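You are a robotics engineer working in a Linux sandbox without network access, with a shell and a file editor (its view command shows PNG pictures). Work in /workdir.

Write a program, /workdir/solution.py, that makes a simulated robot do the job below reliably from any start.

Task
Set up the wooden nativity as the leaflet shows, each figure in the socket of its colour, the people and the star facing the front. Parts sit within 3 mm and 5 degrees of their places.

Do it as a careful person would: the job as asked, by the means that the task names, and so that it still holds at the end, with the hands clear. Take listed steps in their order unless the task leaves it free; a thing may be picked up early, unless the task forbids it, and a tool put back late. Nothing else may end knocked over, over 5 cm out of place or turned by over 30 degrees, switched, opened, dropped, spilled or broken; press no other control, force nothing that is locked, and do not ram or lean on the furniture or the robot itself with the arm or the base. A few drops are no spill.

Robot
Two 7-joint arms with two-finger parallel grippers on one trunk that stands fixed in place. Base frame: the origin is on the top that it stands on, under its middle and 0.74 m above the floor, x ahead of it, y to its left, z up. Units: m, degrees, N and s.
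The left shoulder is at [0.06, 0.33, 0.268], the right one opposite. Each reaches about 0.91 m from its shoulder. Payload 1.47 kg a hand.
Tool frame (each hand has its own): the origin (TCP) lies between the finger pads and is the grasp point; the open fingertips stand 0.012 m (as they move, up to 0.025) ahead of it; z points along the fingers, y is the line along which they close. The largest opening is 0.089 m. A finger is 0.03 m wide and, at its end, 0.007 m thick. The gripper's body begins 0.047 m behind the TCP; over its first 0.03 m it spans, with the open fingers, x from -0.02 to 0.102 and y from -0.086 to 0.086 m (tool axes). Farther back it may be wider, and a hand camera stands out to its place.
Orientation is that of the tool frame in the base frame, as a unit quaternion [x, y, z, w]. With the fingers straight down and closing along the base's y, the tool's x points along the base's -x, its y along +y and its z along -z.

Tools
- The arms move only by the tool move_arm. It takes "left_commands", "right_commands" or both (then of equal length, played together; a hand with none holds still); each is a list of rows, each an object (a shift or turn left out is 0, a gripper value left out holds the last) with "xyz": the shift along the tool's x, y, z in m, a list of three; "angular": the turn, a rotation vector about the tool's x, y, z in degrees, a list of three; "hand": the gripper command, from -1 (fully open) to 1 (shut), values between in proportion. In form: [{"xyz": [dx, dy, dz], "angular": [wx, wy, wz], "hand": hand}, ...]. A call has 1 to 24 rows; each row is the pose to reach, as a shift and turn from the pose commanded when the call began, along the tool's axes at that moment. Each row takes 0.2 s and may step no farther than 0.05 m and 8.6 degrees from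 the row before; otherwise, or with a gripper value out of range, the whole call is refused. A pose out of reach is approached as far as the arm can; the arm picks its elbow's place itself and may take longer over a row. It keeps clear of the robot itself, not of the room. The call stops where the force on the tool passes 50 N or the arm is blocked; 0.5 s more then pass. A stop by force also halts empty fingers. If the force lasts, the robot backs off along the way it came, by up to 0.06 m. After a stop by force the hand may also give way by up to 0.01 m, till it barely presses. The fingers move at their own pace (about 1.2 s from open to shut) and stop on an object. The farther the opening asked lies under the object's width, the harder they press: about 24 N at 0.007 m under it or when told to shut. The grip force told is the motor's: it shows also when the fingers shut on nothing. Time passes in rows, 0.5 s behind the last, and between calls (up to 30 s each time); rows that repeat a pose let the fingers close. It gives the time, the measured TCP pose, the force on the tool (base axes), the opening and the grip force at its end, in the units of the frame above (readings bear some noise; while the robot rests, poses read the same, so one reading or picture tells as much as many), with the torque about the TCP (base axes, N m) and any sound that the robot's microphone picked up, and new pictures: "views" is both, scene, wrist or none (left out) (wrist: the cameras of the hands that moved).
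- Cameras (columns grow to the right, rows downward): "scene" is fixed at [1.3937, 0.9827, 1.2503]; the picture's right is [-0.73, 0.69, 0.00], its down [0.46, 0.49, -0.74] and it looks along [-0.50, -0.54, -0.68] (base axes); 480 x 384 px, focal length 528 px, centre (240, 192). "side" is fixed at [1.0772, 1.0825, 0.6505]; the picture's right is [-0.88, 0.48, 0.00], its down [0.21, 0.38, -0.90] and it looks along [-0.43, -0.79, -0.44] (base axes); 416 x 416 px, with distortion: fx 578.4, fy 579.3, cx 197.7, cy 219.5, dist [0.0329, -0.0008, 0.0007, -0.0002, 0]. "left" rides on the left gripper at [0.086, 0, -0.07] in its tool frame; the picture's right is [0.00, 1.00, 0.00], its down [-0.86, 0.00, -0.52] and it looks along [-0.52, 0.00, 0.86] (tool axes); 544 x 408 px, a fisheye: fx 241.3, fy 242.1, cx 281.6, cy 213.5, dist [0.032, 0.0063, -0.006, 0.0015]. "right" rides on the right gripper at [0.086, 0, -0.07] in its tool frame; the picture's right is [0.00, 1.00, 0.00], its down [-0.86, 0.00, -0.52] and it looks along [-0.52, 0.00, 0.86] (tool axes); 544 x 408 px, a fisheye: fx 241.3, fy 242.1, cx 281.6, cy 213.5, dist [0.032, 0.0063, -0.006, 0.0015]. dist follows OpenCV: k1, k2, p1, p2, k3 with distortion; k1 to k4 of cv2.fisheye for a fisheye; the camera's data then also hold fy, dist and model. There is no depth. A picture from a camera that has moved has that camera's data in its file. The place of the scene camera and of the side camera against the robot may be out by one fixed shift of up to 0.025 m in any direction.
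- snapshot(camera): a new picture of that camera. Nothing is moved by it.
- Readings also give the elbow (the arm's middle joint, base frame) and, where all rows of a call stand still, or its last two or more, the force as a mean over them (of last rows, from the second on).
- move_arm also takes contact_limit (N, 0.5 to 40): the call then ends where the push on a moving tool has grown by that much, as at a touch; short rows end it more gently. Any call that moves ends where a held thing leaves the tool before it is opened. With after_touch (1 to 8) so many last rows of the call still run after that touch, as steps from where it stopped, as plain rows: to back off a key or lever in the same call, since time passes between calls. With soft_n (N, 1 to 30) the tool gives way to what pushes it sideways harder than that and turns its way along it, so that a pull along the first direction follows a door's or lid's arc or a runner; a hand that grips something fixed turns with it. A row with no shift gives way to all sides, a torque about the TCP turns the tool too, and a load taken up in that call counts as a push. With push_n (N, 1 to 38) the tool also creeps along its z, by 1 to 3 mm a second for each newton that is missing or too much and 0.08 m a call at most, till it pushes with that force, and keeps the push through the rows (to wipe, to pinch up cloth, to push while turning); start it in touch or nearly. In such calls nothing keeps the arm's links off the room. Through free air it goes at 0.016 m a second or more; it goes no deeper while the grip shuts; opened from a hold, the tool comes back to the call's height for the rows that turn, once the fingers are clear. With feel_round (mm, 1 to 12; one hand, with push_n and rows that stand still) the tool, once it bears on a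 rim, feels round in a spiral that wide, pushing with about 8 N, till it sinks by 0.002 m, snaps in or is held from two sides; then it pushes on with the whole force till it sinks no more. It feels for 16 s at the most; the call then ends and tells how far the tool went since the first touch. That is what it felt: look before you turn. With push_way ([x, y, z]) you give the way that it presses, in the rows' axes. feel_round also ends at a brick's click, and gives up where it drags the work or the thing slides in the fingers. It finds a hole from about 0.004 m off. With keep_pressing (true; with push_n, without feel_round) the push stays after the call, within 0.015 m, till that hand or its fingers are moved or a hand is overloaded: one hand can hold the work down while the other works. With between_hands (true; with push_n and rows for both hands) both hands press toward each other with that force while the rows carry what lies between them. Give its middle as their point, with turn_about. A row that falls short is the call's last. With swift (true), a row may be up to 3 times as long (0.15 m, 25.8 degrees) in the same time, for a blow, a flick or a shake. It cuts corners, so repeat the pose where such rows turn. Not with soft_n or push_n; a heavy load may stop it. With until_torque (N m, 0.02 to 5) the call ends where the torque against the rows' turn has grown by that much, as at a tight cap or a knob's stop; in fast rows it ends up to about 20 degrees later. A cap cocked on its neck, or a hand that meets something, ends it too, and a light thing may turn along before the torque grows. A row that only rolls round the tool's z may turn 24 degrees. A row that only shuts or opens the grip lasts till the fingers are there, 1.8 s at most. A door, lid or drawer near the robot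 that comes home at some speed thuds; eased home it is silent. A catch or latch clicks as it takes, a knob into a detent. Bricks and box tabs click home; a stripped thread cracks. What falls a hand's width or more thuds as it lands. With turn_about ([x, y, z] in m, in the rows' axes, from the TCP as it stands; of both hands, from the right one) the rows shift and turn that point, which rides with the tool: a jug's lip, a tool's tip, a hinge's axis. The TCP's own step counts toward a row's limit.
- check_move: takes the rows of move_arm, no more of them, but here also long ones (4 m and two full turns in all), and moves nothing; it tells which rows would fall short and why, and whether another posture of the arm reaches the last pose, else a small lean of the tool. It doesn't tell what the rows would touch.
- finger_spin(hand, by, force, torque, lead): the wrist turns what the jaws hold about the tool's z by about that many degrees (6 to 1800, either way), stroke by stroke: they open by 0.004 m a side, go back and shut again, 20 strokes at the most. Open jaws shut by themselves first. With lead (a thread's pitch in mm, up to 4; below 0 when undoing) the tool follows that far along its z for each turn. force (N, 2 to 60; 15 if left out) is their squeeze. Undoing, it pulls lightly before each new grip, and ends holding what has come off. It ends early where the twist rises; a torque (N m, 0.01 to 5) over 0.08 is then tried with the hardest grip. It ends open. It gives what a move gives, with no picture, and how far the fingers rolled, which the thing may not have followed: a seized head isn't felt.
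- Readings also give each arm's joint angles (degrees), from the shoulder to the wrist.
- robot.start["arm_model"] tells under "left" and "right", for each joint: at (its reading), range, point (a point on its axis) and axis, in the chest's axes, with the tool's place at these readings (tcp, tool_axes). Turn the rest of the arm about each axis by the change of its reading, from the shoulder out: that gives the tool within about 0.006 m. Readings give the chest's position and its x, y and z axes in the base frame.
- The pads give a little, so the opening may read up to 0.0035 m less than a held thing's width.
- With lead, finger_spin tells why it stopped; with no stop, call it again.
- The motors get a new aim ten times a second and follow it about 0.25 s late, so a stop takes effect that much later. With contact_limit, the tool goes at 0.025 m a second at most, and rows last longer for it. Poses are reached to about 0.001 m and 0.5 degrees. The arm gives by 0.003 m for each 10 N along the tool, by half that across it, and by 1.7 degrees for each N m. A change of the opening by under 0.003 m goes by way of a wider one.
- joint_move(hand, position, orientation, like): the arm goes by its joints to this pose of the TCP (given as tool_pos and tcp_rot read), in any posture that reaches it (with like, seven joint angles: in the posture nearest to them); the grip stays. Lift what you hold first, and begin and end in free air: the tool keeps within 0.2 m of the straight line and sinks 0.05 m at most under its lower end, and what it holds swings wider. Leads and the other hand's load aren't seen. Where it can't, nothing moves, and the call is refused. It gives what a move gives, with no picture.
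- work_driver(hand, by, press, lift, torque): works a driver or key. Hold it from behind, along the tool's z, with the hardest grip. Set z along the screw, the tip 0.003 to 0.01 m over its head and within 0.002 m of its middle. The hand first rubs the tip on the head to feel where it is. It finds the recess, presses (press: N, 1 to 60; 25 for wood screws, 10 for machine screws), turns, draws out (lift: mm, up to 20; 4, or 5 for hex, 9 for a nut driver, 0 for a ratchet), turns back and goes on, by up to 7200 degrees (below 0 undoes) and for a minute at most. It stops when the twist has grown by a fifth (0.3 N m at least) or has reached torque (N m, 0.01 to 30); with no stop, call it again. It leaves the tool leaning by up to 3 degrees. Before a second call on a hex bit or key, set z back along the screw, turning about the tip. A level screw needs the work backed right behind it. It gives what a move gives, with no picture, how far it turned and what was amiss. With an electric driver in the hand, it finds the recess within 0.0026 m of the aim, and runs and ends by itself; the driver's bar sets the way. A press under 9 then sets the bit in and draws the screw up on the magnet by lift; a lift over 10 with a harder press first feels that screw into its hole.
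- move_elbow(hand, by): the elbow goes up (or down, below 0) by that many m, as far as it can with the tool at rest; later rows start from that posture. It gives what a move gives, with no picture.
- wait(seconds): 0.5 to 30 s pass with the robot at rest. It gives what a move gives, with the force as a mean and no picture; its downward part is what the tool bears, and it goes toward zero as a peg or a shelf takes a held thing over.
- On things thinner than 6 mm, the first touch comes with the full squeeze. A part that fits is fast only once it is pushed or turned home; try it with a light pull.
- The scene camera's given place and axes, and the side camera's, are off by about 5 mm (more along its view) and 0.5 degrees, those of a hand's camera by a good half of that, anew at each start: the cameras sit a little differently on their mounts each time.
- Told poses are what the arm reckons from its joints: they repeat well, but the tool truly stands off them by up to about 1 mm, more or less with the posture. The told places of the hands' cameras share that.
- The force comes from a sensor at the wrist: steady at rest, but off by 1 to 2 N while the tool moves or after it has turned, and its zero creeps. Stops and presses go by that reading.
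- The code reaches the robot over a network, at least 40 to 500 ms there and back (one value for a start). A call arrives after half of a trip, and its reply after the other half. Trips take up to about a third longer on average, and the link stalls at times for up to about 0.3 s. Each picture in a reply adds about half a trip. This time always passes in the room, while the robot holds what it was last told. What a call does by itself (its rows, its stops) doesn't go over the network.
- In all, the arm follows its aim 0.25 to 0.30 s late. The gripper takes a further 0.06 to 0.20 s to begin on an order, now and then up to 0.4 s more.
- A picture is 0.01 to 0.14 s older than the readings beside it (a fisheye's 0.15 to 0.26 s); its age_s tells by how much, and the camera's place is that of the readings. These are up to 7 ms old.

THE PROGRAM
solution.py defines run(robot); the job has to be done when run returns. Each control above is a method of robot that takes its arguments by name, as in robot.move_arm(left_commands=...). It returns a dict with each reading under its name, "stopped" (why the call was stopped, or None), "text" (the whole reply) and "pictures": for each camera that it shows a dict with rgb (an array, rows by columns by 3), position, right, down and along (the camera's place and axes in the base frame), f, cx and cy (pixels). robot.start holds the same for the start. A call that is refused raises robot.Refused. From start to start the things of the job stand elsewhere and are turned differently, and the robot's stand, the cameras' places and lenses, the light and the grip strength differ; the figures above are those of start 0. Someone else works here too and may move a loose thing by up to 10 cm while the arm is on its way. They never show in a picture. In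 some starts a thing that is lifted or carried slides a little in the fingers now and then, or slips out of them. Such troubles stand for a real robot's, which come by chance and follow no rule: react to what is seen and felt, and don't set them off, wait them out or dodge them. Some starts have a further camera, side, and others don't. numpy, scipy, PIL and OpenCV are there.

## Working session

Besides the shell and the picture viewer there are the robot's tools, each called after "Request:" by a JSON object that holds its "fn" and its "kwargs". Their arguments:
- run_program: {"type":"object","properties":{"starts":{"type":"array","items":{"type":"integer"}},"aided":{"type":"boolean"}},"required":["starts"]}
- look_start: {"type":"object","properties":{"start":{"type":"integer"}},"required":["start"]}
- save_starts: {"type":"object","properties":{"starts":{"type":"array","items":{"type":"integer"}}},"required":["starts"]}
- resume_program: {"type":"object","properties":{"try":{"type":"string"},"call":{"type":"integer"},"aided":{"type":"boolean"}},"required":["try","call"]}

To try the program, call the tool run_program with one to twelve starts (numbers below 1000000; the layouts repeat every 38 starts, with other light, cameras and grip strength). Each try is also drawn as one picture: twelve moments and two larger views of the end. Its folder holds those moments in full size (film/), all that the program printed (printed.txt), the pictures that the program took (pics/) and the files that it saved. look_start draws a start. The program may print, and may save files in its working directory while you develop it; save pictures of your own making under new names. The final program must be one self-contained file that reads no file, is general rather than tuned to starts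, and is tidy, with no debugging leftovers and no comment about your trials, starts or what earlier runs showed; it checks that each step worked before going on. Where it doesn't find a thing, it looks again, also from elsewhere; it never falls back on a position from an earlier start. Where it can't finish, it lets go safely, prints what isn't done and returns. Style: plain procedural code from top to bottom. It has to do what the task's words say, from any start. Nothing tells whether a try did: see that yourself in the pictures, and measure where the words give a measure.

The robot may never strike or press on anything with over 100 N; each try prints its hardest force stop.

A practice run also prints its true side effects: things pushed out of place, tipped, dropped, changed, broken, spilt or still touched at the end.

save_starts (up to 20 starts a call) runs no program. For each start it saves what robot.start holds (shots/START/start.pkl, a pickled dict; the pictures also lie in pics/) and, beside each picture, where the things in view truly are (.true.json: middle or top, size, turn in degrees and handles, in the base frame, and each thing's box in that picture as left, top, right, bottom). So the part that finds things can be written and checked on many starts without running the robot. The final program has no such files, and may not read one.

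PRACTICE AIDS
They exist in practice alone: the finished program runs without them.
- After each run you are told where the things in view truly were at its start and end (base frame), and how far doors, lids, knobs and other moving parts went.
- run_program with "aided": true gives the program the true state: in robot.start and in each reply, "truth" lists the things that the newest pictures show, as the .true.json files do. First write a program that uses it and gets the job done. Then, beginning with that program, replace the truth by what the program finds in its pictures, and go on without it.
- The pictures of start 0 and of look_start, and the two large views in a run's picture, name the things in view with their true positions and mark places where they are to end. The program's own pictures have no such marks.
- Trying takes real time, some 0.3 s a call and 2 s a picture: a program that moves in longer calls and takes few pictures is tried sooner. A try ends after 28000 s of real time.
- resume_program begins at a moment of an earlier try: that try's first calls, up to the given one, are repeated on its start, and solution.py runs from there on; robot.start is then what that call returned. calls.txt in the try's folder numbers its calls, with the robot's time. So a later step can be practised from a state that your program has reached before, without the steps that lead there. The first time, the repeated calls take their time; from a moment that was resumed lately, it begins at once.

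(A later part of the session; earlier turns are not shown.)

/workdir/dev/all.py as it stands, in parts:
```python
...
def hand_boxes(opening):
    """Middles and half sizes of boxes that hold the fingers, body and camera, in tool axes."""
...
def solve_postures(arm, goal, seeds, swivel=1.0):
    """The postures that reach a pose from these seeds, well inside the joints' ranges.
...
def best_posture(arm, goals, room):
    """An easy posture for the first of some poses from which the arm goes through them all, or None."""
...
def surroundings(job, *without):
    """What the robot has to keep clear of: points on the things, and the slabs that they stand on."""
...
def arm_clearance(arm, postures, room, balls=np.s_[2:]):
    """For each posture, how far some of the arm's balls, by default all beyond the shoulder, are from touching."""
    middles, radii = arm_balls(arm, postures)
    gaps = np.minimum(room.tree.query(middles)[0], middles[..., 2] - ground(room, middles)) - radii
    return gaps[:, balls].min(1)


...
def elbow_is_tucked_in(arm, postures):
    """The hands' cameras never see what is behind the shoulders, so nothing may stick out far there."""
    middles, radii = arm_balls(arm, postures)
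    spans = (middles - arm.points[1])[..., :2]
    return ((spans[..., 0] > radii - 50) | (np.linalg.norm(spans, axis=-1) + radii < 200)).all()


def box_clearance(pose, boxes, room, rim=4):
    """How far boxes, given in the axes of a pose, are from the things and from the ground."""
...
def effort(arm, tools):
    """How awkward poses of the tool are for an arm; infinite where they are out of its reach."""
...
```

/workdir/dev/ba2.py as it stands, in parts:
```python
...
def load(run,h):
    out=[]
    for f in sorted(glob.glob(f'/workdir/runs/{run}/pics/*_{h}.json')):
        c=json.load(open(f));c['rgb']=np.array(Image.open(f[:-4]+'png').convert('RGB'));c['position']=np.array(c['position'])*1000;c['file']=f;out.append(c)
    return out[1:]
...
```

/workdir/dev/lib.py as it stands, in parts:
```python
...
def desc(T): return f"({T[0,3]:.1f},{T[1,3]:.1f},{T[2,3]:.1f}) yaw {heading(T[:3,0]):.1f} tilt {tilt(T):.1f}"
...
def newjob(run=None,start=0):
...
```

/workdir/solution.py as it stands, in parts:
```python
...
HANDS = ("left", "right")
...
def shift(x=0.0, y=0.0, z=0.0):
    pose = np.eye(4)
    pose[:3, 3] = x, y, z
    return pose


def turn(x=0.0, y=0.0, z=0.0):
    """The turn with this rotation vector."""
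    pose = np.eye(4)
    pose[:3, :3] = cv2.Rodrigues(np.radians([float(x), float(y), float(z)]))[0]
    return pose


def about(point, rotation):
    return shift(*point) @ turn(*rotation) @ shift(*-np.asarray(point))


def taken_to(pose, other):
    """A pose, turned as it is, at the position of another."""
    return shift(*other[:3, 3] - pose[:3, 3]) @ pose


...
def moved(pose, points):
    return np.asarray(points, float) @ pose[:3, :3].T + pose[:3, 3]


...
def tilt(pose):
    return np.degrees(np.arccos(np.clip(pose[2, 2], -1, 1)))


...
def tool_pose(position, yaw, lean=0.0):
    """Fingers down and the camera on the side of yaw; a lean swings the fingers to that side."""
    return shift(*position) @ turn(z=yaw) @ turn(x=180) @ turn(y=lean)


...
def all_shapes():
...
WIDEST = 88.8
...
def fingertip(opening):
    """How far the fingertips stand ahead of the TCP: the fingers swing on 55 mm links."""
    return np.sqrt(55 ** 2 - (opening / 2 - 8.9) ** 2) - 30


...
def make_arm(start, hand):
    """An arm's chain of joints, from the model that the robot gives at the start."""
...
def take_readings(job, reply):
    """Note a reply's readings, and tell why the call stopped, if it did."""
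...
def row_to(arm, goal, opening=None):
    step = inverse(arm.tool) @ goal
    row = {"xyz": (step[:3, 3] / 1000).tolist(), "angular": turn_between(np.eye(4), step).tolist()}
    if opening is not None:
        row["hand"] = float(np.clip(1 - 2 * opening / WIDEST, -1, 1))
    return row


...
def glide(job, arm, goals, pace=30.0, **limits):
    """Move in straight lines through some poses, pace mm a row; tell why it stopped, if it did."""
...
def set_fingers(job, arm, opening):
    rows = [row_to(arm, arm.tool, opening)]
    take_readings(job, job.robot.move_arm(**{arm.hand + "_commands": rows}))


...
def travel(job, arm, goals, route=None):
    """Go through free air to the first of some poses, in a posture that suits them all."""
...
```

```bash
cd /workdir; cat runs/027_start177/printed.txt runs/028_start185/printed.txt runs/033_start244/printed.txt | grep -i "wall\|done\|set up"; ls shots/*/ | head -5; python3 - <<'E'
import json,glob
f=sorted(glob.glob('/workdir/shots/*/**/*scene*.true.json',recursive=True))[0]
d=json.load(open(f)); print([t for t in (d if isinstance(d,list) else d.get('things',d)) if 'wall' in str(t)][:2])
E
cat > dev/exp_head.py <<'E'

def truth_of(job, name):
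    for cam in ("scene", "right"):
        for t in job.robot.snapshot(camera=cam)["truth"]:
            if name in t["name"] and "centre" in t:
                return t

def start_exp(robot):
    job = Record(robot=robot, arms={hand: make_arm(robot.start, hand) for hand in HANDS}, things={},
                 parts=[], vacated=[], plinth_in_doubt=False, had_a_fall=False, shapes=all_shapes(),
                 random=np.random.default_rng(0))
    take_readings(job, robot.start)
    arm = job.arms["right"]
    t = truth_of(job, "wall"); c = np.array(t["centre"]) * 1000
    tool = tool_pose((c[0], c[1], 100), t["yaw"] - 180)
    travel(job, arm, [shift(z=90) @ tool]); set_fingers(job, arm, 25); glide(job, arm, [tool], 15); set_fingers(job, arm, 0)
    glide(job, arm, [shift(z=60) @ tool], 15)
    tool = tool_pose((370, -350, 94), -90)
    glide(job, arm, [shift(z=60) @ tool, tool, about((366, -350, 0), (0, -25, 0)) @ tool], 10)
    set_fingers(job, arm, 40)
    glide(job, arm, [arm.tool @ shift(z=-50), tool_pose((320, -350, 150), -90)], 10)
    t = truth_of(job, "wall"); print(t)
    return job, arm, shift(*np.array(t["centre"][:2]) * 1000) @ turn(z=t["yaw"])

def tell(job, arm, what):
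    t = truth_of(job, "wall")
    print(what, round(arm.opening, 1), arm.force, arm.tool[:3, 3].round(1), t and (t["centre"], t["yaw"], t.get("tilt")))
E
cat > dev/exp1.py <<'E'

def run(robot):
    job, arm, flat = start_exp(robot)
    # corner grip
    if flat[1, 0] < 0: flat = flat @ turn(z=180)
    corner = flat @ shift(-80, -49) @ turn(z=45)
    tool = corner @ tool_pose((20, 0, fingertip(66) + 1.2), 180)
    set_fingers(job, arm, 85)
    travel(job, arm, [shift(z=130) @ tool]); glide(job, arm, [shift(z=10) @ tool], 15); print(glide(job, arm, [tool], 2, contact_limit=5))
    tell(job, arm, "down")
    set_fingers(job, arm, 69); tell(job, arm, "69")
    glide(job, arm, [shift(z=15) @ arm.tool], 2); tell(job, arm, "up")
    set_fingers(job, arm, 60); tell(job, arm, "60")
    glide(job, arm, [shift(z=40) @ arm.tool], 4); tell(job, arm, "up")
    take_readings(job, robot.wait(seconds=5)); tell(job, arm, "wait")
E
cat src/*.py dev/exp_head.py dev/exp1.py > solution.py
```

```text
wall: stopped (right hand): the held thing left the tool; the commanded pose is now the measured one
The nativity is set up.
wall: stopped (right hand): the held thing left the tool; the commanded pose is now the measured one
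wall: it is not to be seen
wall: there is no grip for it
wall: there is no grip for it
wall: there is no grip for it
wall: it is not to be seen
Not done: wall, roof, gable, star
wall: stopped (right hand): the held thing left the tool; the commanded pose is now the measured one
Not done: left fence, roof, gable, star
shots/0/:
pics
start.pkl

shots/1/:
[{'name': 'painted back wall', 'centre': [0.428, -0.267, 0.057], 'size': [0.16, 0.008, 0.098], 'yaw': 90.0, 'tilt': 0, 'foot_top_z': [0.008, 0.106], 'box': [182, 121, 212, 159]}]
```

Request:
{"fn": "run_program", "kwargs": {"starts": [388], "aided": true}}

```text
start 388: the program ran to its end; ended at 42 s after 26 calls; force stops 0; side effects: none; picture: runs/036_start388/film.png
truly, at the start (base frame, m): nativity plinth middle [0.54, -0.075, 0.01], turned -168.0 degrees; painted back wall middle [0.425, -0.35, 0.057], turned 87.0 degrees; little fence middle [0.472, -0.403, 0.036], turned 87.0 degrees; stable post middle [0.443, -0.461, 0.066], turned 87.0 degrees; little fence middle [0.478, -0.303, 0.036], turned 87.0 degrees; stable post middle [0.455, -0.242, 0.066], turned 87.0 degrees; straw roof middle [0.612, -0.361, 0.031], turned 87.0 degrees; flowered gable middle [0.33, -0.552, 0.027], turned 8.0 degrees; gilt star middle [0.53, -0.256, 0.03], turned 87.0 degrees; mother figure middle [0.513, 0.27, 0.042], turned 90.0 degrees; father figure middle [0.453, 0.345, 0.042], turned 90.0 degrees; angel figure middle [0.452, 0.195, 0.042], turned 90.0 degrees; red king figure middle [0.518, 0.354, 0.042], turned -160.0 degrees; green king figure middle [0.453, 0.27, 0.042], turned 90.0 degrees; purple king figure middle [0.513, 0.195, 0.042], turned 90.0 degrees; llama figure middle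 [0.573, 0.347, 0.044], turned 90.0 degrees
truly, at the end (base frame, m): nativity plinth middle [0.54, -0.075, 0.01], turned -168.0 degrees; painted back wall middle [0.329, -0.351, 0.004], turned 90.0 degrees; little fence middle [0.472, -0.403, 0.036], turned 87.0 degrees; stable post middle [0.443, -0.461, 0.066], turned 87.0 degrees; little fence middle [0.478, -0.303, 0.036], turned 87.0 degrees; stable post middle [0.455, -0.242, 0.066], turned 87.0 degrees; straw roof middle [0.612, -0.361, 0.031], turned 87.0 degrees; flowered gable middle [0.33, -0.552, 0.027], turned 8.0 degrees; gilt star middle [0.53, -0.256, 0.03], turned 87.0 degrees; mother figure middle [0.513, 0.27, 0.042], turned 90.0 degrees; father figure middle [0.453, 0.345, 0.042], turned 90.0 degrees; angel figure middle [0.452, 0.195, 0.042], turned 90.0 degrees; red king figure middle [0.518, 0.354, 0.042], turned -160.0 degrees; green king figure middle [0.453, 0.27, 0.042], turned 90.0 degrees; purple king figure middle [0.513, 0.195, 0.042], turned 90.0 degrees; llama figure middle [0.573, 0.347, 0.044], turned 90.0 degrees
{'name': 'painted back wall', 'centre': [0.342, -0.351, 0.043], 'size': [0.16, 0.008, 0.098], 'yaw': 90.0, 'tilt': 32, 'foot_top_z': [-0.001, 0.086]}
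stopped in row 4 (right hand): the force on the tool changed by as much as was asked; the commanded pose now lies on the row's line, as far along as the tool got
down 85.6 [ 0.1 -0.3  1.3] [ 378.6 -417.3   31.4] ([0.329, -0.351, 0.004], 90.0, 90)
69 70.8 [1.4 3.9 7.8] [ 379.6 -415.7   35. ] ([0.329, -0.351, 0.004], 90.0, 90)
up 69.6 [ 0.1 -0.1 -0.1] [ 377.2 -416.8   46.5] ([0.329, -0.351, 0.004], 90.0, 90)
60 60.3 [ 0.1 -0.2  0.1] [ 377.3 -416.8   46.5] ([0.329, -0.351, 0.004], 90.0, 90)
up 60.3 [ 0.2 -0.3  0.1] [ 377.2 -416.9   86.1] ([0.329, -0.351, 0.004], 90.0, 90)
wait 60.3 [ 0.1 -0.2  0. ] [ 377.1 -416.9   85.9] ([0.329, -0.351, 0.004], 90.0, 90)
```

```bash
cd /workdir; sed -i 's/shift(-80, -49) @ turn(z=45)/shift(-80, 49) @ turn(z=-45)/; s/fingertip(66) + 1.2), 180)/fingertip(66) + 1.2), 0)/' dev/exp1.py
sed -i 's/    t = truth_of(job, "wall"); print(t)/    robot.wait(seconds=1); t = truth_of(job, "wall"); print(t)/; s/tool_pose((320, -350, 150), -90)\], 10)/tool_pose((320, -350, 170), -90)], 10); glide(job, arm, [tool_pose((320, -350, 170), -90)], 10)/' dev/exp_head.py
cat src/*.py dev/exp_head.py dev/exp1.py > solution.py
```

```text
(no output)
```

Request:
{"fn": "run_program", "kwargs": {"starts": [388], "aided": true}}

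```text
start 388: the program ran to its end; ended at 50 s after 28 calls; force stops 0; side effects: none; picture: runs/037_start388/film.png
truly, at the start (base frame, m): nativity plinth middle [0.54, -0.075, 0.01], turned -168.0 degrees; painted back wall middle [0.425, -0.35, 0.057], turned 87.0 degrees; little fence middle [0.472, -0.403, 0.036], turned 87.0 degrees; stable post middle [0.443, -0.461, 0.066], turned 87.0 degrees; little fence middle [0.478, -0.303, 0.036], turned 87.0 degrees; stable post middle [0.455, -0.242, 0.066], turned 87.0 degrees; straw roof middle [0.612, -0.361, 0.031], turned 87.0 degrees; flowered gable middle [0.33, -0.552, 0.027], turned 8.0 degrees; gilt star middle [0.53, -0.256, 0.03], turned 87.0 degrees; mother figure middle [0.513, 0.27, 0.042], turned 90.0 degrees; father figure middle [0.453, 0.345, 0.042], turned 90.0 degrees; angel figure middle [0.452, 0.195, 0.042], turned 90.0 degrees; red king figure middle [0.518, 0.354, 0.042], turned -160.0 degrees; green king figure middle [0.453, 0.27, 0.042], turned 90.0 degrees; purple king figure middle [0.513, 0.195, 0.042], turned 90.0 degrees; llama figure middle [0.573, 0.347, 0.044], turned 90.0 degrees
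truly, at the end (base frame, m): nativity plinth middle [0.54, -0.075, 0.01], turned -168.0 degrees; painted back wall middle [0.251, -0.399, 0.004], turned 89.0 degrees; little fence middle [0.472, -0.403, 0.036], turned 87.0 degrees; stable post middle [0.443, -0.461, 0.066], turned 87.0 degrees; little fence middle [0.478, -0.303, 0.036], turned 87.0 degrees; stable post middle [0.455, -0.242, 0.066], turned 87.0 degrees; straw roof middle [0.611, -0.361, 0.031], turned 87.0 degrees; flowered gable middle [0.33, -0.552, 0.027], turned 8.0 degrees; gilt star middle [0.53, -0.256, 0.03], turned 87.0 degrees; mother figure middle [0.513, 0.27, 0.042], turned 90.0 degrees; father figure middle [0.453, 0.345, 0.042], turned 90.0 degrees; angel figure middle [0.452, 0.195, 0.042], turned 90.0 degrees; red king figure middle [0.518, 0.354, 0.042], turned -160.0 degrees; green king figure middle [0.453, 0.27, 0.042], turned 90.0 degrees; purple king figure middle [0.513, 0.195, 0.042], turned 90.0 degrees; llama figure middle [0.573, 0.347, 0.044], turned 90.0 degrees
{'name': 'painted back wall', 'centre': [0.317, -0.351, 0.004], 'size': [0.16, 0.008, 0.098], 'yaw': 89.0, 'tilt': 90, 'foot_top_z': [0.0, 0.008]}
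None
down 85.6 [ 0.  -1.   1.1] [ 281.5 -416.    21.2] ([0.252, -0.4, 0.004], 90.0, 90)
69 71.6 [-3.4  2.2 15.9] [ 283.3 -416.2   25.6] ([0.253, -0.4, 0.004], 90.0, 90)
up 68.7 [-0.1 -0.2  0.3] [ 280.6 -416.    26.9] ([0.252, -0.4, 0.004], 89.0, 90)
60 60.0 [-0.1 -1.4  4.9] [ 282.  -416.5   28.5] ([0.252, -0.4, 0.004], 89.0, 90)
up 59.7 [-0.2 -0.2  0.2] [ 281.  -416.    66.3] ([0.251, -0.399, 0.004], 89.0, 90)
wait 59.7 [-0.1 -0.2  0.1] [ 281.1 -416.1   66.3] ([0.251, -0.399, 0.004], 89.0, 90)
```

```bash
cd /workdir; cat > dev/exp1.py <<'E'

def flat_of(job):
    t = truth_of(job, "wall")
    flat = shift(*np.array(t["centre"][:2]) * 1000) @ turn(z=t["yaw"])
    return flat @ turn(z=180) if flat[1, 0] < 0 else flat

def run(robot):
    job, arm, flat = start_exp(robot)
    set_fingers(job, arm, 80)
    for _ in range(2):
        corner = flat_of(job) @ shift(-80, -49) @ turn(z=45)
        tool = corner @ tool_pose((20, 0, fingertip(66) + 1.2), 0)
        travel(job, arm, [shift(z=130) @ tool])
        glide(job, arm, [shift(z=50) @ tool], 15)
    glide(job, arm, [shift(z=10) @ tool], 15); print(glide(job, arm, [tool], 2, contact_limit=5))
    tell(job, arm, "down")
    set_fingers(job, arm, 67); tell(job, arm, "67")
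    glide(job, arm, [shift(z=15) @ arm.tool], 2); tell(job, arm, "up")
    set_fingers(job, arm, 60); tell(job, arm, "60")
    glide(job, arm, [shift(z=40) @ arm.tool], 4); tell(job, arm, "up")
    take_readings(job, robot.wait(seconds=5)); tell(job, arm, "wait")
E
cat src/*.py dev/exp_head.py dev/exp1.py > solution.py
```

```text
(no output)
```

Request:
{"fn": "run_program", "kwargs": {"starts": [388], "aided": true}}

```text
start 388: the program ran to its end; ended at 53 s after 32 calls; force stops 0; side effects: none; picture: runs/038_start388/film.png
truly, at the start (base frame, m): nativity plinth middle [0.54, -0.075, 0.01], turned -168.0 degrees; painted back wall middle [0.425, -0.35, 0.057], turned 87.0 degrees; little fence middle [0.472, -0.403, 0.036], turned 87.0 degrees; stable post middle [0.443, -0.461, 0.066], turned 87.0 degrees; little fence middle [0.478, -0.303, 0.036], turned 87.0 degrees; stable post middle [0.455, -0.242, 0.066], turned 87.0 degrees; straw roof middle [0.612, -0.361, 0.031], turned 87.0 degrees; flowered gable middle [0.33, -0.552, 0.027], turned 8.0 degrees; gilt star middle [0.53, -0.256, 0.03], turned 87.0 degrees; mother figure middle [0.513, 0.27, 0.042], turned 90.0 degrees; father figure middle [0.453, 0.345, 0.042], turned 90.0 degrees; angel figure middle [0.452, 0.195, 0.042], turned 90.0 degrees; red king figure middle [0.518, 0.354, 0.042], turned -160.0 degrees; green king figure middle [0.453, 0.27, 0.042], turned 90.0 degrees; purple king figure middle [0.513, 0.195, 0.042], turned 90.0 degrees; llama figure middle [0.573, 0.347, 0.044], turned 90.0 degrees
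truly, at the end (base frame, m): nativity plinth middle [0.54, -0.075, 0.01], turned -168.0 degrees; painted back wall middle [0.316, -0.35, 0.004], turned 89.0 degrees; little fence middle [0.472, -0.403, 0.036], turned 87.0 degrees; stable post middle [0.443, -0.461, 0.066], turned 87.0 degrees; little fence middle [0.478, -0.303, 0.036], turned 87.0 degrees; stable post middle [0.455, -0.242, 0.066], turned 87.0 degrees; straw roof middle [0.611, -0.361, 0.031], turned 87.0 degrees; flowered gable middle [0.33, -0.552, 0.027], turned 8.0 degrees; gilt star middle [0.53, -0.256, 0.03], turned 87.0 degrees; mother figure middle [0.513, 0.27, 0.042], turned 90.0 degrees; father figure middle [0.453, 0.345, 0.042], turned 90.0 degrees; angel figure middle [0.452, 0.195, 0.042], turned 90.0 degrees; red king figure middle [0.518, 0.354, 0.042], turned -160.0 degrees; green king figure middle [0.453, 0.27, 0.042], turned 90.0 degrees; purple king figure middle [0.513, 0.195, 0.042], turned 90.0 degrees; llama figure middle [0.573, 0.347, 0.044], turned 90.0 degrees
{'name': 'painted back wall', 'centre': [0.317, -0.351, 0.004], 'size': [0.16, 0.008, 0.098], 'yaw': 89.0, 'tilt': 90, 'foot_top_z': [0.0, 0.008]}
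None
down 80.0 [-0.6 -0.2 -0.1] [ 350.8 -418.    21.4] ([0.317, -0.351, 0.004], 89.0, 90)
67 67.3 [-0.3 -0.3  0. ] [ 350.2 -417.3   21.2] ([0.316, -0.35, 0.004], 90.0, 90)
up 67.3 [-0.2 -0.2  0. ] [ 351.1 -417.4   35.8] ([0.316, -0.35, 0.004], 89.0, 90)
60 60.0 [-0.1  0.2  0.3] [ 351.1 -417.5   35.7] ([0.316, -0.35, 0.004], 89.0, 90)
up 60.0 [-0.4  0.1 -0.2] [ 350.8 -417.6   76.3] ([0.316, -0.35, 0.004], 89.0, 90)
wait 60.0 [-0.3 -0.1 -0.1] [ 350.7 -417.4   76. ] ([0.316, -0.35, 0.004], 89.0, 90)
```

```bash
cd /workdir; python3 - <<'E'
s=open('dev/exp_head.py').read()
s=s.replace('''    tool = tool_pose((370, -350, 94), -90)
    glide(job, arm, [shift(z=60) @ tool, tool, about((366, -350, 0), (0, -25, 0)) @ tool], 10)''','''    tool = tool_pose((300, -400, 94), 0)
    glide(job, arm, [taken_to(arm.tool, shift(z=70) @ tool), shift(z=60) @ tool, tool, about((300, -396, 0), (-25, 0, 0)) @ tool], 10)''')
s=s.replace('tool_pose((320, -350, 170), -90)','tool_pose((320, -350, 170), 0)')
open('dev/exp_head.py','w').write(s)
E
cat > dev/exp1.py <<'E'

def flat_of(job):
    t = truth_of(job, "wall")
    flat = shift(*np.array(t["centre"][:2]) * 1000) @ turn(z=t["yaw"])
    return flat @ turn(z=180) if flat[0, 0] < 0 else flat

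def push(job, arm, rows, n):
    print(take_readings(job, job.robot.move_arm(**{arm.hand + "_commands": rows}, push_n=n, push_way=(-arm.tool[2, :3]).tolist())))

def run(robot):
    job, arm, flat = start_exp(robot)
    w0, w1 = 72, 60
    set_fingers(job, arm, w0)
    psi = np.degrees(np.arcsin(6.3 / 64))
    def wedge(flat, w, out):
        return flat @ shift(0, 49 + out, 1.7) @ turn(x=-psi) @ tool_pose((0, -w / 2, fingertip(w)), 0)
    for _ in range(2):
        flat = flat_of(job)
        tool = wedge(flat, w0, 4)
        travel(job, arm, [shift(z=130) @ tool])
        glide(job, arm, [shift(z=50) @ tool], 15)
    glide(job, arm, [shift(z=10) @ tool], 15); print(glide(job, arm, [shift(z=-4) @ tool], 1.5, contact_limit=3))
    tell(job, arm, "down %.1f" % tool[2, 3])
    shut = shift(z=arm.tool[2, 3] - tool[2, 3]) @ wedge(flat, w1, 0)
    push(job, arm, [row_to(arm, arm.tool)] * 4, 4)
    take_readings(job, robot.move_arm(right_commands=[row_to(arm, shut, w1)] * 3)); tell(job, arm, "shut")
    push(job, arm, [row_to(arm, arm.tool)] * 4, 5)
    pivot = moved(flat, (0, -49, 0))
    for k in range(3):
        push(job, arm, [row_to(arm, about(pivot, flat[:3, 0] * a) @ arm.tool) for a in np.linspace(0, 30, 16)], 5)
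        tell(job, arm, "rolled")
    glide(job, arm, [shift(z=8) @ arm.tool @ shift(z=-4), shift(z=30) @ arm.tool @ shift(z=-20)], 2)
    take_readings(job, robot.wait(seconds=2)); tell(job, arm, "wait")
E
cat src/*.py dev/exp_head.py dev/exp1.py > solution.py
```

```text
(no output)
```

Request:
{"fn": "run_program", "kwargs": {"starts": [389], "aided": true}}

```text
start 389: the program crashed; ended at 30 s after 15 calls; force stops 0; side effects: none; picture: runs/039_start389/film.png
truly, at the start (base frame, m): nativity plinth middle [0.513, -0.035, 0.01], turned 90.0 degrees; painted back wall middle [0.424, -0.341, 0.057], turned 87.0 degrees; little fence middle [0.472, -0.394, 0.036], turned 87.0 degrees; stable post middle [0.443, -0.453, 0.066], turned 87.0 degrees; little fence middle [0.477, -0.294, 0.036], turned 87.0 degrees; stable post middle [0.454, -0.233, 0.066], turned 87.0 degrees; straw roof middle [0.611, -0.351, 0.031], turned 87.0 degrees; flowered gable middle [0.523, -0.377, 0.035], turned 87.0 degrees; gilt star middle [0.529, -0.247, 0.03], turned 87.0 degrees; mother figure middle [0.513, 0.27, 0.042], turned 90.0 degrees; father figure middle [0.453, 0.345, 0.042], turned 90.0 degrees; angel figure middle [0.452, 0.195, 0.042], turned 90.0 degrees; red king figure middle [0.508, 0.36, 0.042], turned -49.0 degrees; green king figure middle [0.453, 0.27, 0.042], turned 90.0 degrees; purple king figure middle [0.513, 0.195, 0.042], turned 90.0 degrees; llama figure middle [0.573, 0.347, 0.044], turned 90.0 degrees
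truly, at the end (base frame, m): nativity plinth middle [0.513, -0.035, 0.01], turned 90.0 degrees; painted back wall middle [0.3, -0.344, 0.004], turned 180.0 degrees; little fence middle [0.472, -0.394, 0.036], turned 87.0 degrees; stable post middle [0.443, -0.453, 0.066], turned 87.0 degrees; little fence middle [0.477, -0.294, 0.036], turned 87.0 degrees; stable post middle [0.454, -0.233, 0.066], turned 87.0 degrees; straw roof middle [0.611, -0.351, 0.031], turned 87.0 degrees; flowered gable middle [0.523, -0.377, 0.035], turned 87.0 degrees; gilt star middle [0.529, -0.247, 0.03], turned 87.0 degrees; mother figure middle [0.513, 0.27, 0.042], turned 90.0 degrees; father figure middle [0.453, 0.345, 0.042], turned 90.0 degrees; angel figure middle [0.452, 0.195, 0.042], turned 90.0 degrees; red king figure middle [0.508, 0.36, 0.042], turned -49.0 degrees; green king figure middle [0.453, 0.27, 0.042], turned 90.0 degrees; purple king figure middle [0.513, 0.195, 0.042], turned 90.0 degrees; llama figure middle [0.573, 0.347, 0.044], turned 90.0 degrees
{'name': 'painted back wall', 'centre': [0.3, -0.344, 0.004], 'size': [0.16, 0.008, 0.098], 'yaw': 180.0, 'tilt': 90, 'foot_top_z': [0.0, 0.008]}
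Traceback (most recent call last):
  File "solution.py", line 2354, in run
    travel(job, arm, [shift(z=130) @ tool])
    ~~~~~~^^^^^^^^^^^^^^^^^^^^^^^^^^^^^^^^^
  File "solution.py", line 1357, in travel
    raise RuntimeError("no way is free")
RuntimeError: no way is free
```

```bash
cd /workdir; cat dev/lib.py | head -60; cat dev/pl.py; ls -d runs/028* runs/03[23]*
```

```text
import os;os.environ["OPENBLAS_NUM_THREADS"]="1"
import glob,json,pickle,time,sys
from PIL import Image
exec(compile(''.join(open(f).read() for f in sorted(glob.glob('/workdir/src/*.py'))),'/workdir/dev/all.py','exec'))
open('/workdir/dev/all.py','w').write(''.join(open(f).read() for f in sorted(glob.glob('/workdir/src/*.py'))))
np.set_printoptions(precision=2,suppress=True,linewidth=200)
def loadpic(f):
    c=json.load(open(f));c['rgb']=np.array(Image.open(f[:-4]+'png').convert('RGB'));return c
def V(run,h):
    d=pickle.load(open('/workdir/dev/cal.pkl','rb'))[run[4:],h]
    return [make_view(loadpic(f),shift(*d[:3])@turn(*d[3:]),88.8) for f in sorted(glob.glob(f'/workdir/runs/{run}/pics/*_{h}.json'))[1:]]
def overlay(view,shape,pose,edges=None,size=380,others=(),dots=True):
    px=project(view,moved(pose,shape.cloud));px=np.clip(px,0,[544,408]);c=(px.min(0)+px.max(0))/2;r=(px.max(0)-px.min(0)).max()/2+7;s=size/2/r
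    M=np.array([[-s,0,size/2+s*c[0]],[0,-s,size/2+s*c[1]]])
    im=cv2.warpAffine((view.rgb**.75*255).astype('u1'),M,(size,size),flags=cv2.INTER_CUBIC)
    if edges is None: edges=expected_edges(view,shape,pose,others);edges.trust=np.ones(len(edges.points))
    if dots:
      for p,t,w in zip(project(view,moved(pose,edges.points)),edges.trust,edges.weights):
        q=M@[*p,1];cv2.circle(im,(int(round(q[0])),int(round(q[1]))),1,((0,255,0) if w==1 else (0,255,255)) if t>.5 else (255,0,255),-1)
    return im
def sheet(ims,n=5,name='/workdir/pics/a.png'):
    h=max(i.shape[0] for i in ims);w=max(i.shape[1] for i in ims)
    ims=[np.pad(i,((0,h-i.shape[0]),(0,w-i.shape[1]),(0,0))) for i in ims];ims+=[ims[0]*0]*(-len(ims)%n)
    Image.fromarray(np.vstack([np.hstack(ims[i:i+n]) for i in range(0,len(ims),n)])).save(name)
def P(x,y,z,yaw): return shift(x,y,z)@turn(z=yaw)
def desc(T): return f"({T[0,3]:.1f},{T[1,3]:.1f},{T[2,3]:.1f}) yaw {heading(T[:3,0]):.1f} tilt {tilt(T):.1f}"
survey0=survey
def survey(s,run='007'):
    d=glob.glob(f'/workdir/runs/{run}_start{s}')[0];log,truth=pickle.load(open(d+'/log.pkl','rb'))
    fs=[f for f in sorted(glob.glob(d+'/pics/*.png')) if '/000_' not in f]
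    for (h,p,o,q),f in zip(log,fs): p['rgb']=np.array(Image.open(f).convert('RGB'))
    return log,truth
NAMES={'nativity plinth':'plinth','painted back wall':'wall','little fence':'fence','stable post':'post','straw roof':'roof','flowered gable':'gable','gilt star':'star'}
def true_poses(truth):
    out=[]
    for t in truth:
        k=NAMES.get(t['name'],t['name'].replace(' figure',''));T=P(t['centre'][0]*1000,t['centre'][1]*1000,t['foot_top_z'][0]*1000,t['yaw'])
        if k=='llama':T=T@shift(-1.5)
        if k=='angel':T=T@shift(0,-.7)
        if not any(k==a and gap(T,b)[0]<5 for a,b in out): out.append((k,T))
    return out
def runpics(run):
    fs=[f for f in sorted(glob.glob(f'/workdir/runs/{run}/pics/*.json')) if '/000_' not in f]
    return [(int(os.path.basename(f).split('_')[0]),'left' if 'left' in os.path.basename(f) else 'right',f) for f in fs]
def newjob(run=None,start=0):
    st=pickle.load(open(f'/workdir/shots/{start%38}/start.pkl','rb'))
    job=Record(robot=None,arms={h:make_arm(st,h) for h in HANDS},things={},parts=[],vacated=[],plinth_in_doubt=False,shapes=SH(),random=np.random.default_rng(0));take_readings(job,st)
    for name,kind,place,depth,under in STEPS:
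        p=add_thing(job,name,kind,28 if kind=='roof' else 8);p.place,p.depth,p.under,p.mishaps,p.in_doubt,p.has_dropped,p.stands_tried,p.held_width=place,depth,under,0,False,False,[],0;job.parts.append(p)
    for n in('plinth','leaflet','rack'):add_thing(job,n,n,0)
    if run:
        poses,m=pickle.load(open(f'/workdir/runs/{run}/survey.pkl','rb'))
        for n,T in poses.items(): job.things[n].pose=T
        for h in HANDS: job.arms[h].mount=m[h]
    return job
SH=functools.cache(all_shapes)
def layout(s):
    job=newjob('008_start0',s);tr=[]
    for f in glob.glob(f'/workdir/shots/{s}/pics/*.true.json'):
        d=json.load(open(f));tr+=d if isinstance(d,list) else d['things']
exec(open('/workdir/dev/lib.py').read())
for run in sys.argv[2:]:
    L=open(f'/workdir/runs/{run}/log.txt').read().split('\n')
    for name in sys.argv[1].split(','):
        i=next(i for i,l in enumerate(L) if f'===== {name} 0' in l);l=next(l for l in L[i:] if '  plan' in l)
        job=job_at(run,'plan',t=float(l.split()[0]));part=job.things[name];t=time.time()
        p=plan_for(job,part,surroundings(job,part))
        print(run,name,' '.join(l.split()[2:])[:0],'||',p.arm.hand,p.final,p.grip.width,p.grip.pose[:3,3],p.grip.pose[:3,2],p.grip.pose[:3,0],np.array(job.info[2]),round(time.time()-t,1))
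runs/028_start180
runs/028_start183
runs/028_start184
runs/028_start185
runs/028_start186
runs/028_start187
runs/028_start188
runs/028_start189
runs/032_start190
runs/032_start191
runs/032_start192
runs/032_start193
runs/032_start194
runs/032_start195
runs/033_start229
runs/033_start243
runs/033_start244
runs/033_start254
runs/033_start257
runs/033_start258
```

```bash
cd /workdir; cat > dev/tip.py <<'E'
exec(open('/workdir/dev/lib.py').read())
def tipping(edge,breadth,thick,side,lean,aside,most=90,w=(72,60)):
    def hold(opening,out):
        return (shift(aside,breadth+out,1.7)@turn(x=np.degrees((1.7-thick)/64))@tool_pose((0,-opening/2,0),side,lean)
                @shift(15*np.sign(lean),0,-fingertip(opening)))
    return [edge@shift(z=up)@hold(w[0],4) for up in (40,0)]+[edge@turn(x=a)@hold(w[1],0) for a in np.linspace(0,most,4)]
def ok(job,room,edge,breadth,most,w):
    out=0
    for lean in (0,-25,25,-45,45):
      for side in (0,180):
        path=tipping(edge,breadth,8,side,lean,0,most,w)
        g=np.array([box_clearance(t,hand_boxes(w[i>1]),room) for i,t in enumerate(path)])
        if g[:,0].min()<3 or g[:3,1].min()<-1 or g[3:,1].min()<2: continue
        for arm in job.arms.values():
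            if np.isfinite(effort(arm,np.array(path))).all():
                p=best_posture(arm,path[:4],room)
                if p is None: continue
                ps=[p]
                for t in path[1:]: ps+=list(solve_postures(arm,t,ps[-1]))
                if len(ps)==len(path) and arm_clearance(arm,ps,room).min()>15 and elbow_is_tucked_in(arm,ps): return lean
    return None
if __name__=='__main__':
  job=newjob('032_start193',193);part=job.things['wall'];room=surroundings(job,part)
  print(desc(job.things['plinth'].pose),desc(job.things['rack'].pose),desc(job.things['leaflet'].pose))
  for pos in [(270,-290),(320,-350),(300,-450),(450,-580),(690,-100),(700,-500),(380,-200)]:
    for breadth,most,w in((98,90,(72,60)),(98,65,(72,60)),(160,90,(88,76))):
      t=time.time()
      print(pos,breadth,most,[(h,r) for h in range(0,360,30) if (r:=ok(job,room,shift(*pos)@turn(z=h+90)@shift(y=-breadth/2),breadth,most,w)) is not None],round(time.time()-t,1))
E
python3 dev/tip.py
```

```text
(512.2,14.5,0.0) yaw 89.9 tilt 0.0 (618.5,-304.9,0.0) yaw 90.0 tilt 0.0 (319.0,-62.2,-0.0) yaw 72.4 tilt 0.0
(270, -290) 98 90 [] 0.3
(270, -290) 98 65 [(30, -25), (90, -25), (240, -25)] 0.4
(270, -290) 160 90 [(60, 25), (90, -25), (240, -25)] 0.4
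(320, -350) 98 90 [] 0.3
(320, -350) 98 65 [(0, -25), (30, 0), (90, 0), (120, -25), (240, -25), (270, 0), (300, 0)] 0.4
(320, -350) 160 90 [(0, 45), (30, 45), (240, 0), (270, 0), (300, 0)] 0.5
(300, -450) 98 90 [] 0.3
(300, -450) 98 65 [(0, -25), (90, 0), (120, -25), (210, -25), (240, 0), (270, 0), (300, 0), (330, -25)] 0.5
(300, -450) 160 90 [(0, -25), (30, 0), (60, -25), (90, -25), (240, 0), (270, 0), (300, -25), (330, -25)] 0.6
(450, -580) 98 90 [] 0.3
(450, -580) 98 65 [(0, -25), (30, 0), (60, -25), (90, 45), (120, 0), (150, 0), (180, 0), (210, 0), (240, 0), (270, 0), (300, -25)] 0.2
(450, -580) 160 90 [(30, -25), (60, -25), (120, 25), (150, -25), (180, 0), (210, 0), (240, 0), (270, -25)] 0.3
(690, -100) 98 90 [] 0.3
(690, -100) 98 65 [(60, 25), (150, 0), (210, -25), (270, 0), (300, -25)] 0.4
(690, -100) 160 90 [(270, 0), (300, 45)] 0.4
(700, -500) 98 90 [] 0.3
(700, -500) 98 65 [(210, 0), (240, 0), (270, -25)] 0.4
(700, -500) 160 90 [(150, 45), (210, 45), (240, 0)] 0.4
(380, -200) 98 90 [] 0.5
(380, -200) 98 65 [(30, -25), (60, 0), (270, 25)] 0.5
(380, -200) 160 90 [(60, 0), (90, 0), (270, 0), (330, 0)] 0.4
```

```bash
cd /workdir; sed -i 's/(300, -400, 94)/(305, -490, 94)/; s/(300, -396, 0)/(305, -486, 0)/; s/(320, -350, 170)/(350, -450, 150)/g' dev/exp_head.py
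python3 - <<'E'
s=open('dev/exp1.py').read()
s=s.replace('6.3 / 64','5.5 / 64').replace('1.7)','2.5)').replace('shift(z=130)','shift(z=70)')
s=s.replace('np.linspace(0, 30, 16)','np.linspace(0, 24, 13)')
s=s.replace('''    glide(job, arm, [shift(z=8)''','''    top = moved(arm.tool, (0, 0, fingertip(w1))) + arm.tool[:3, 1] * np.sign(arm.tool[2, 1]) * w1 / 2
    push(job, arm, [row_to(arm, shift(*moved(about(pivot, flat[:3, 0] * a), top) - top) @ arm.tool) for a in np.linspace(0, 18, 13)], 4)
    tell(job, arm, "slid")
    glide(job, arm, [shift(z=8)''')
open('dev/exp1.py','w').write(s)
E
cat src/*.py dev/exp_head.py dev/exp1.py > solution.py
```

```text
(no output)
```

Request:
{"fn": "run_program", "kwargs": {"starts": [389], "aided": true}}

```text
start 389: the program ran to its end; ended at 64 s after 38 calls; force stops 0; side effects: none; picture: runs/040_start389/film.png
truly, at the start (base frame, m): nativity plinth middle [0.513, -0.035, 0.01], turned 90.0 degrees; painted back wall middle [0.424, -0.341, 0.057], turned 87.0 degrees; little fence middle [0.472, -0.394, 0.036], turned 87.0 degrees; stable post middle [0.443, -0.453, 0.066], turned 87.0 degrees; little fence middle [0.477, -0.294, 0.036], turned 87.0 degrees; stable post middle [0.454, -0.233, 0.066], turned 87.0 degrees; straw roof middle [0.611, -0.351, 0.031], turned 87.0 degrees; flowered gable middle [0.523, -0.377, 0.035], turned 87.0 degrees; gilt star middle [0.529, -0.247, 0.03], turned 87.0 degrees; mother figure middle [0.513, 0.27, 0.042], turned 90.0 degrees; father figure middle [0.453, 0.345, 0.042], turned 90.0 degrees; angel figure middle [0.452, 0.195, 0.042], turned 90.0 degrees; red king figure middle [0.508, 0.36, 0.042], turned -49.0 degrees; green king figure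 middle [0.453, 0.27, 0.042], turned 90.0 degrees; purple king figure middle [0.513, 0.195, 0.042], turned 90.0 degrees; llama figure middle [0.573, 0.347, 0.044], turned 90.0 degrees
truly, at the end (base frame, m): nativity plinth middle [0.513, -0.035, 0.01], turned 90.0 degrees; painted back wall middle [0.306, -0.446, 0.004], turned -180.0 degrees; little fence middle [0.472, -0.394, 0.036], turned 87.0 degrees; stable post middle [0.443, -0.453, 0.066], turned 87.0 degrees; little fence middle [0.477, -0.294, 0.036], turned 87.0 degrees; stable post middle [0.454, -0.233, 0.066], turned 87.0 degrees; straw roof middle [0.611, -0.351, 0.031], turned 87.0 degrees; flowered gable middle [0.523, -0.377, 0.035], turned 87.0 degrees; gilt star middle [0.529, -0.247, 0.03], turned 87.0 degrees; mother figure middle [0.513, 0.27, 0.042], turned 90.0 degrees; father figure middle [0.453, 0.345, 0.042], turned 90.0 degrees; angel figure middle [0.452, 0.195, 0.042], turned 90.0 degrees; red king figure middle [0.508, 0.36, 0.042], turned -49.0 degrees; green king figure middle [0.453, 0.27, 0.042], turned 90.0 degrees; purple king figure middle [0.513, 0.195, 0.042], turned 90.0 degrees; llama figure middle [0.573, 0.347, 0.044], turned 90.0 degrees
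{'name': 'painted back wall', 'centre': [0.305, -0.434, 0.004], 'size': [0.16, 0.008, 0.098], 'yaw': -180.0, 'tilt': 90, 'foot_top_z': [0.0, 0.008]}
stopped in row 9 (right hand): the force on the tool changed by as much as was asked; the commanded pose now lies on the row's line, as far along as the tool got
down 23.4 72.0 [ 0.2 -0.1  0.1] [ 304.8 -415.    22.7] ([0.305, -0.434, 0.004], -180.0, 90)
None
shut 60.8 [-1.3  1.3  7.4] [ 305.9 -413.    25.8] ([0.306, -0.433, 0.004], -180.0, 90)
None
stopped in row 5 (right hand): the held thing left the tool; the commanded pose is now the measured one
rolled 60.2 [-0.2  0.2  0. ] [ 305.  -414.7   28.3] ([0.306, -0.434, 0.004], -180.0, 90)
None
rolled 60.5 [-0.2 -1.1  2.8] [ 306.2 -429.2   37. ] ([0.306, -0.433, 0.004], -180.0, 90)
None
rolled 60.8 [1.7 0.  2.6] [ 305.6 -444.9   39. ] ([0.306, -0.432, 0.004], -180.0, 90)
None
slid 60.2 [0.3 1.1 1.5] [ 304.9 -462.5   45.1] ([0.306, -0.446, 0.004], -180.0, 90)
wait 59.5 [ 0.3 -0.2 -0.3] [ 304.8 -477.2   88.9] ([0.306, -0.446, 0.004], -180.0, 90)
```

```bash
cd /workdir; cat > dev/exp1.py <<'E'

def flat_of(job):
    t = truth_of(job, "wall")
    flat = shift(*np.array(t["centre"][:2]) * 1000) @ turn(z=t["yaw"])
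    return flat @ turn(z=180) if flat[0, 0] < 0 else flat

def push(job, arm, rows, n):
    s = take_readings(job, job.robot.move_arm(**{arm.hand + "_commands": rows}, push_n=n, push_way=(-arm.tool[2, :3]).tolist()))
    if s: print(s[:50])
    return s

def variant(job, arm, ws, force, n, slide, low):
    print("variant", ws, force, n, slide, low)
    set_fingers(job, arm, WIDEST)
    def wedge(flat, w, out, roll=0):
        return flat @ shift(0, -49 - slide * roll / 72) @ turn(x=roll) @ shift(0, 98 + out, low) @ turn(x=-np.degrees((8 - low) / w)) @ tool_pose((0, -w / 2, fingertip(w)), 0)
    flat = flat_of(job)
    tool = wedge(flat, WIDEST, 3)
    glide(job, arm, [shift(z=50) @ tool, shift(z=10) @ tool], 15); glide(job, arm, [shift(z=-4) @ tool], 1.5, contact_limit=3)
    push(job, arm, [row_to(arm, arm.tool)] * 4, force)
    def rows(seq):
        off = shift(z=arm.tool[2, 3] - seq[0][0][2, 3])
        return [row_to(arm, off @ t, w) for t, w in seq[1:]]
    push(job, arm, rows([(tool, 0)] + [(wedge(flat, ws[0], 0), ws[0])] * 5), force)
    tell(job, arm, "shut")
    for k in range(3):
        s = push(job, arm, rows([(wedge(flat, w, 0, a), w) for a, w in np.linspace((24 * k, ws[k]), (24 * k + 24, ws[k + 1]), n + 1)]), force)
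        tell(job, arm, "rolled")
        if s: break
    else:
        pivot = moved(flat, (0, -49 - slide, 0))
        top = moved(arm.tool, (0, 0, fingertip(ws[-1]))) + arm.tool[:3, 1] * np.sign(arm.tool[2, 1]) * ws[-1] / 2
        push(job, arm, [row_to(arm, shift(*moved(about(pivot, flat[:3, 0] * a), top) - top) @ arm.tool) for a in np.linspace(0, 18, 9)], 5)
        tell(job, arm, "slid")
    glide(job, arm, [shift(z=8) @ arm.tool, shift(z=30) @ arm.tool @ shift(z=-20)], 3)
    take_readings(job, job.robot.wait(seconds=2)); tell(job, arm, "wait")
    if truth_of(job, "wall")["tilt"] < 10:
        print("STANDS")
        glide(job, arm, [shift(*flat[:3, 1] * 75) @ arm.tool, shift(z=60) @ arm.tool], 8)
        job.robot.wait(seconds=2)

def run(robot):
    job, arm, flat = start_exp(robot)
    variant(job, arm, (78, 78, 78, 62), 10, 6, 12, 2)
    variant(job, arm, (80, 72, 66, 60), 10, 6, 12, 2)
    variant(job, arm, (78, 78, 78, 62), 5, 6, 0, 2)
E
cat src/*.py dev/exp_head.py dev/exp1.py > solution.py
```

```text
(no output)
```

Request:
{"fn": "run_program", "kwargs": {"starts": [389], "aided": true}}

```text
start 389: the program ran to its end; ended at 88 s after 54 calls; force stops 0; side effects: none; picture: runs/041_start389/film.png
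truly, at the start (base frame, m): nativity plinth middle [0.513, -0.035, 0.01], turned 90.0 degrees; painted back wall middle [0.424, -0.341, 0.057], turned 87.0 degrees; little fence middle [0.472, -0.394, 0.036], turned 87.0 degrees; stable post middle [0.443, -0.453, 0.066], turned 87.0 degrees; little fence middle [0.477, -0.294, 0.036], turned 87.0 degrees; stable post middle [0.454, -0.233, 0.066], turned 87.0 degrees; straw roof middle [0.611, -0.351, 0.031], turned 87.0 degrees; flowered gable middle [0.523, -0.377, 0.035], turned 87.0 degrees; gilt star middle [0.529, -0.247, 0.03], turned 87.0 degrees; mother figure middle [0.513, 0.27, 0.042], turned 90.0 degrees; father figure middle [0.453, 0.345, 0.042], turned 90.0 degrees; angel figure middle [0.452, 0.195, 0.042], turned 90.0 degrees; red king figure middle [0.508, 0.36, 0.042], turned -49.0 degrees; green king figure middle [0.453, 0.27, 0.042], turned 90.0 degrees; purple king figure middle [0.513, 0.195, 0.042], turned 90.0 degrees; llama figure middle [0.573, 0.347, 0.044], turned 90.0 degrees
truly, at the end (base frame, m): nativity plinth middle [0.513, -0.035, 0.01], turned 90.0 degrees; painted back wall middle [0.303, -0.457, 0.004], turned -179.0 degrees; little fence middle [0.472, -0.394, 0.036], turned 87.0 degrees; stable post middle [0.443, -0.453, 0.066], turned 87.0 degrees; little fence middle [0.477, -0.294, 0.036], turned 87.0 degrees; stable post middle [0.454, -0.233, 0.066], turned 87.0 degrees; straw roof middle [0.611, -0.351, 0.031], turned 87.0 degrees; flowered gable middle [0.523, -0.377, 0.035], turned 87.0 degrees; gilt star middle [0.529, -0.247, 0.03], turned 87.0 degrees; mother figure middle [0.513, 0.27, 0.042], turned 90.0 degrees; father figure middle [0.453, 0.345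, 0.042], turned 90.0 degrees; angel figure middle [0.452, 0.195, 0.042], turned 90.0 degrees; red king figure middle [0.508, 0.36, 0.042], turned -49.0 degrees; green king figure middle [0.453, 0.27, 0.042], turned 90.0 degrees; purple king figure middle [0.513, 0.195, 0.042], turned 90.0 degrees; llama figure middle [0.573, 0.347, 0.044], turned 90.0 degrees
{'name': 'painted back wall', 'centre': [0.305, -0.433, 0.004], 'size': [0.16, 0.008, 0.098], 'yaw': -179.0, 'tilt': 90, 'foot_top_z': [0.0, 0.008]}
variant (78, 78, 78, 62) 10 6 12 2
shut 80.3 [ 0.6 -1.   9.3] [ 306.3 -422.3   19.7] ([0.305, -0.432, 0.004], -179.0, 90)
stopped in row 6 (right hand): the held thing left
rolled 80.3 [ 0.1 -0.5  1.5] [ 302.4 -436.2   29.6] ([0.305, -0.444, 0.004], -179.0, 90)
wait 78.4 [ 0.2 -0.4 -0.4] [ 302.1 -443.2   77.6] ([0.305, -0.443, 0.004], -179.0, 90)
variant (80, 72, 66, 60) 10 6 12 2
shut 82.6 [-0.9  0.3 11.8] [ 306.3 -432.8   19.1] ([0.305, -0.442, 0.004], -179.0, 90)
rolled 80.6 [-1.3  6.7 21.4] [ 306.5 -446.3   40.4] ([0.306, -0.449, 0.022], -179.0, 68)
stopped in row 6 (right hand): the held thing left
rolled 65.9 [ 0.2  0.  -0.2] [ 302.1 -471.8   52.9] ([0.303, -0.457, 0.004], -179.0, 90)
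wait 65.9 [ 0.   0.  -0.3] [ 301.9 -485.2   97.2] ([0.303, -0.457, 0.004], -179.0, 90)
variant (78, 78, 78, 62) 5 6 0 2
shut 79.7 [-1.2  0.6  6.8] [ 303.5 -445.1   20.6] ([0.303, -0.455, 0.004], -179.0, 90)
stopped in row 3 (right hand): the held thing left
rolled 78.1 [-0.4 -0.3  1.2] [ 302.1 -448.2   24.3] ([0.303, -0.457, 0.004], -179.0, 90)
wait 78.1 [0. 0. 0.] [ 302.6 -448.2   73.7] ([0.303, -0.457, 0.004], -179.0, 90)
```

```bash
cd /workdir; python3 - <<'E'
s=open('dev/exp1.py').read()
a=s.index('    for k in range(3):'); b=s.index('    else:')
s=s[:a]+'''    pivot = moved(flat, (0, -48, 0))
    for k in range(6):
        s = push(job, arm, [row_to(arm, about(pivot, flat[:3, 0] * a) @ arm.tool, ws[1] if k == 4 else None) for a in np.linspace(0, 11, n + 1)], force)
        tell(job, arm, "rolled %.0f" % (180 - tilt(arm.tool)))
        if s: break
'''+s[b:]
s=s.replace('np.linspace(0, 18, 9)','np.linspace(0, 24, 13)')
s=s[:s.index('    variant(job, arm, (78')]+'''    variant(job, arm, (75, 64), 18, 5, 0, 1.5)
    variant(job, arm, (72, 62), 10, 8, 0, 1.5)
'''
open('dev/exp1.py','w').write(s)
E
cat src/*.py dev/exp_head.py dev/exp1.py > solution.py
```

```text
(no output)
```

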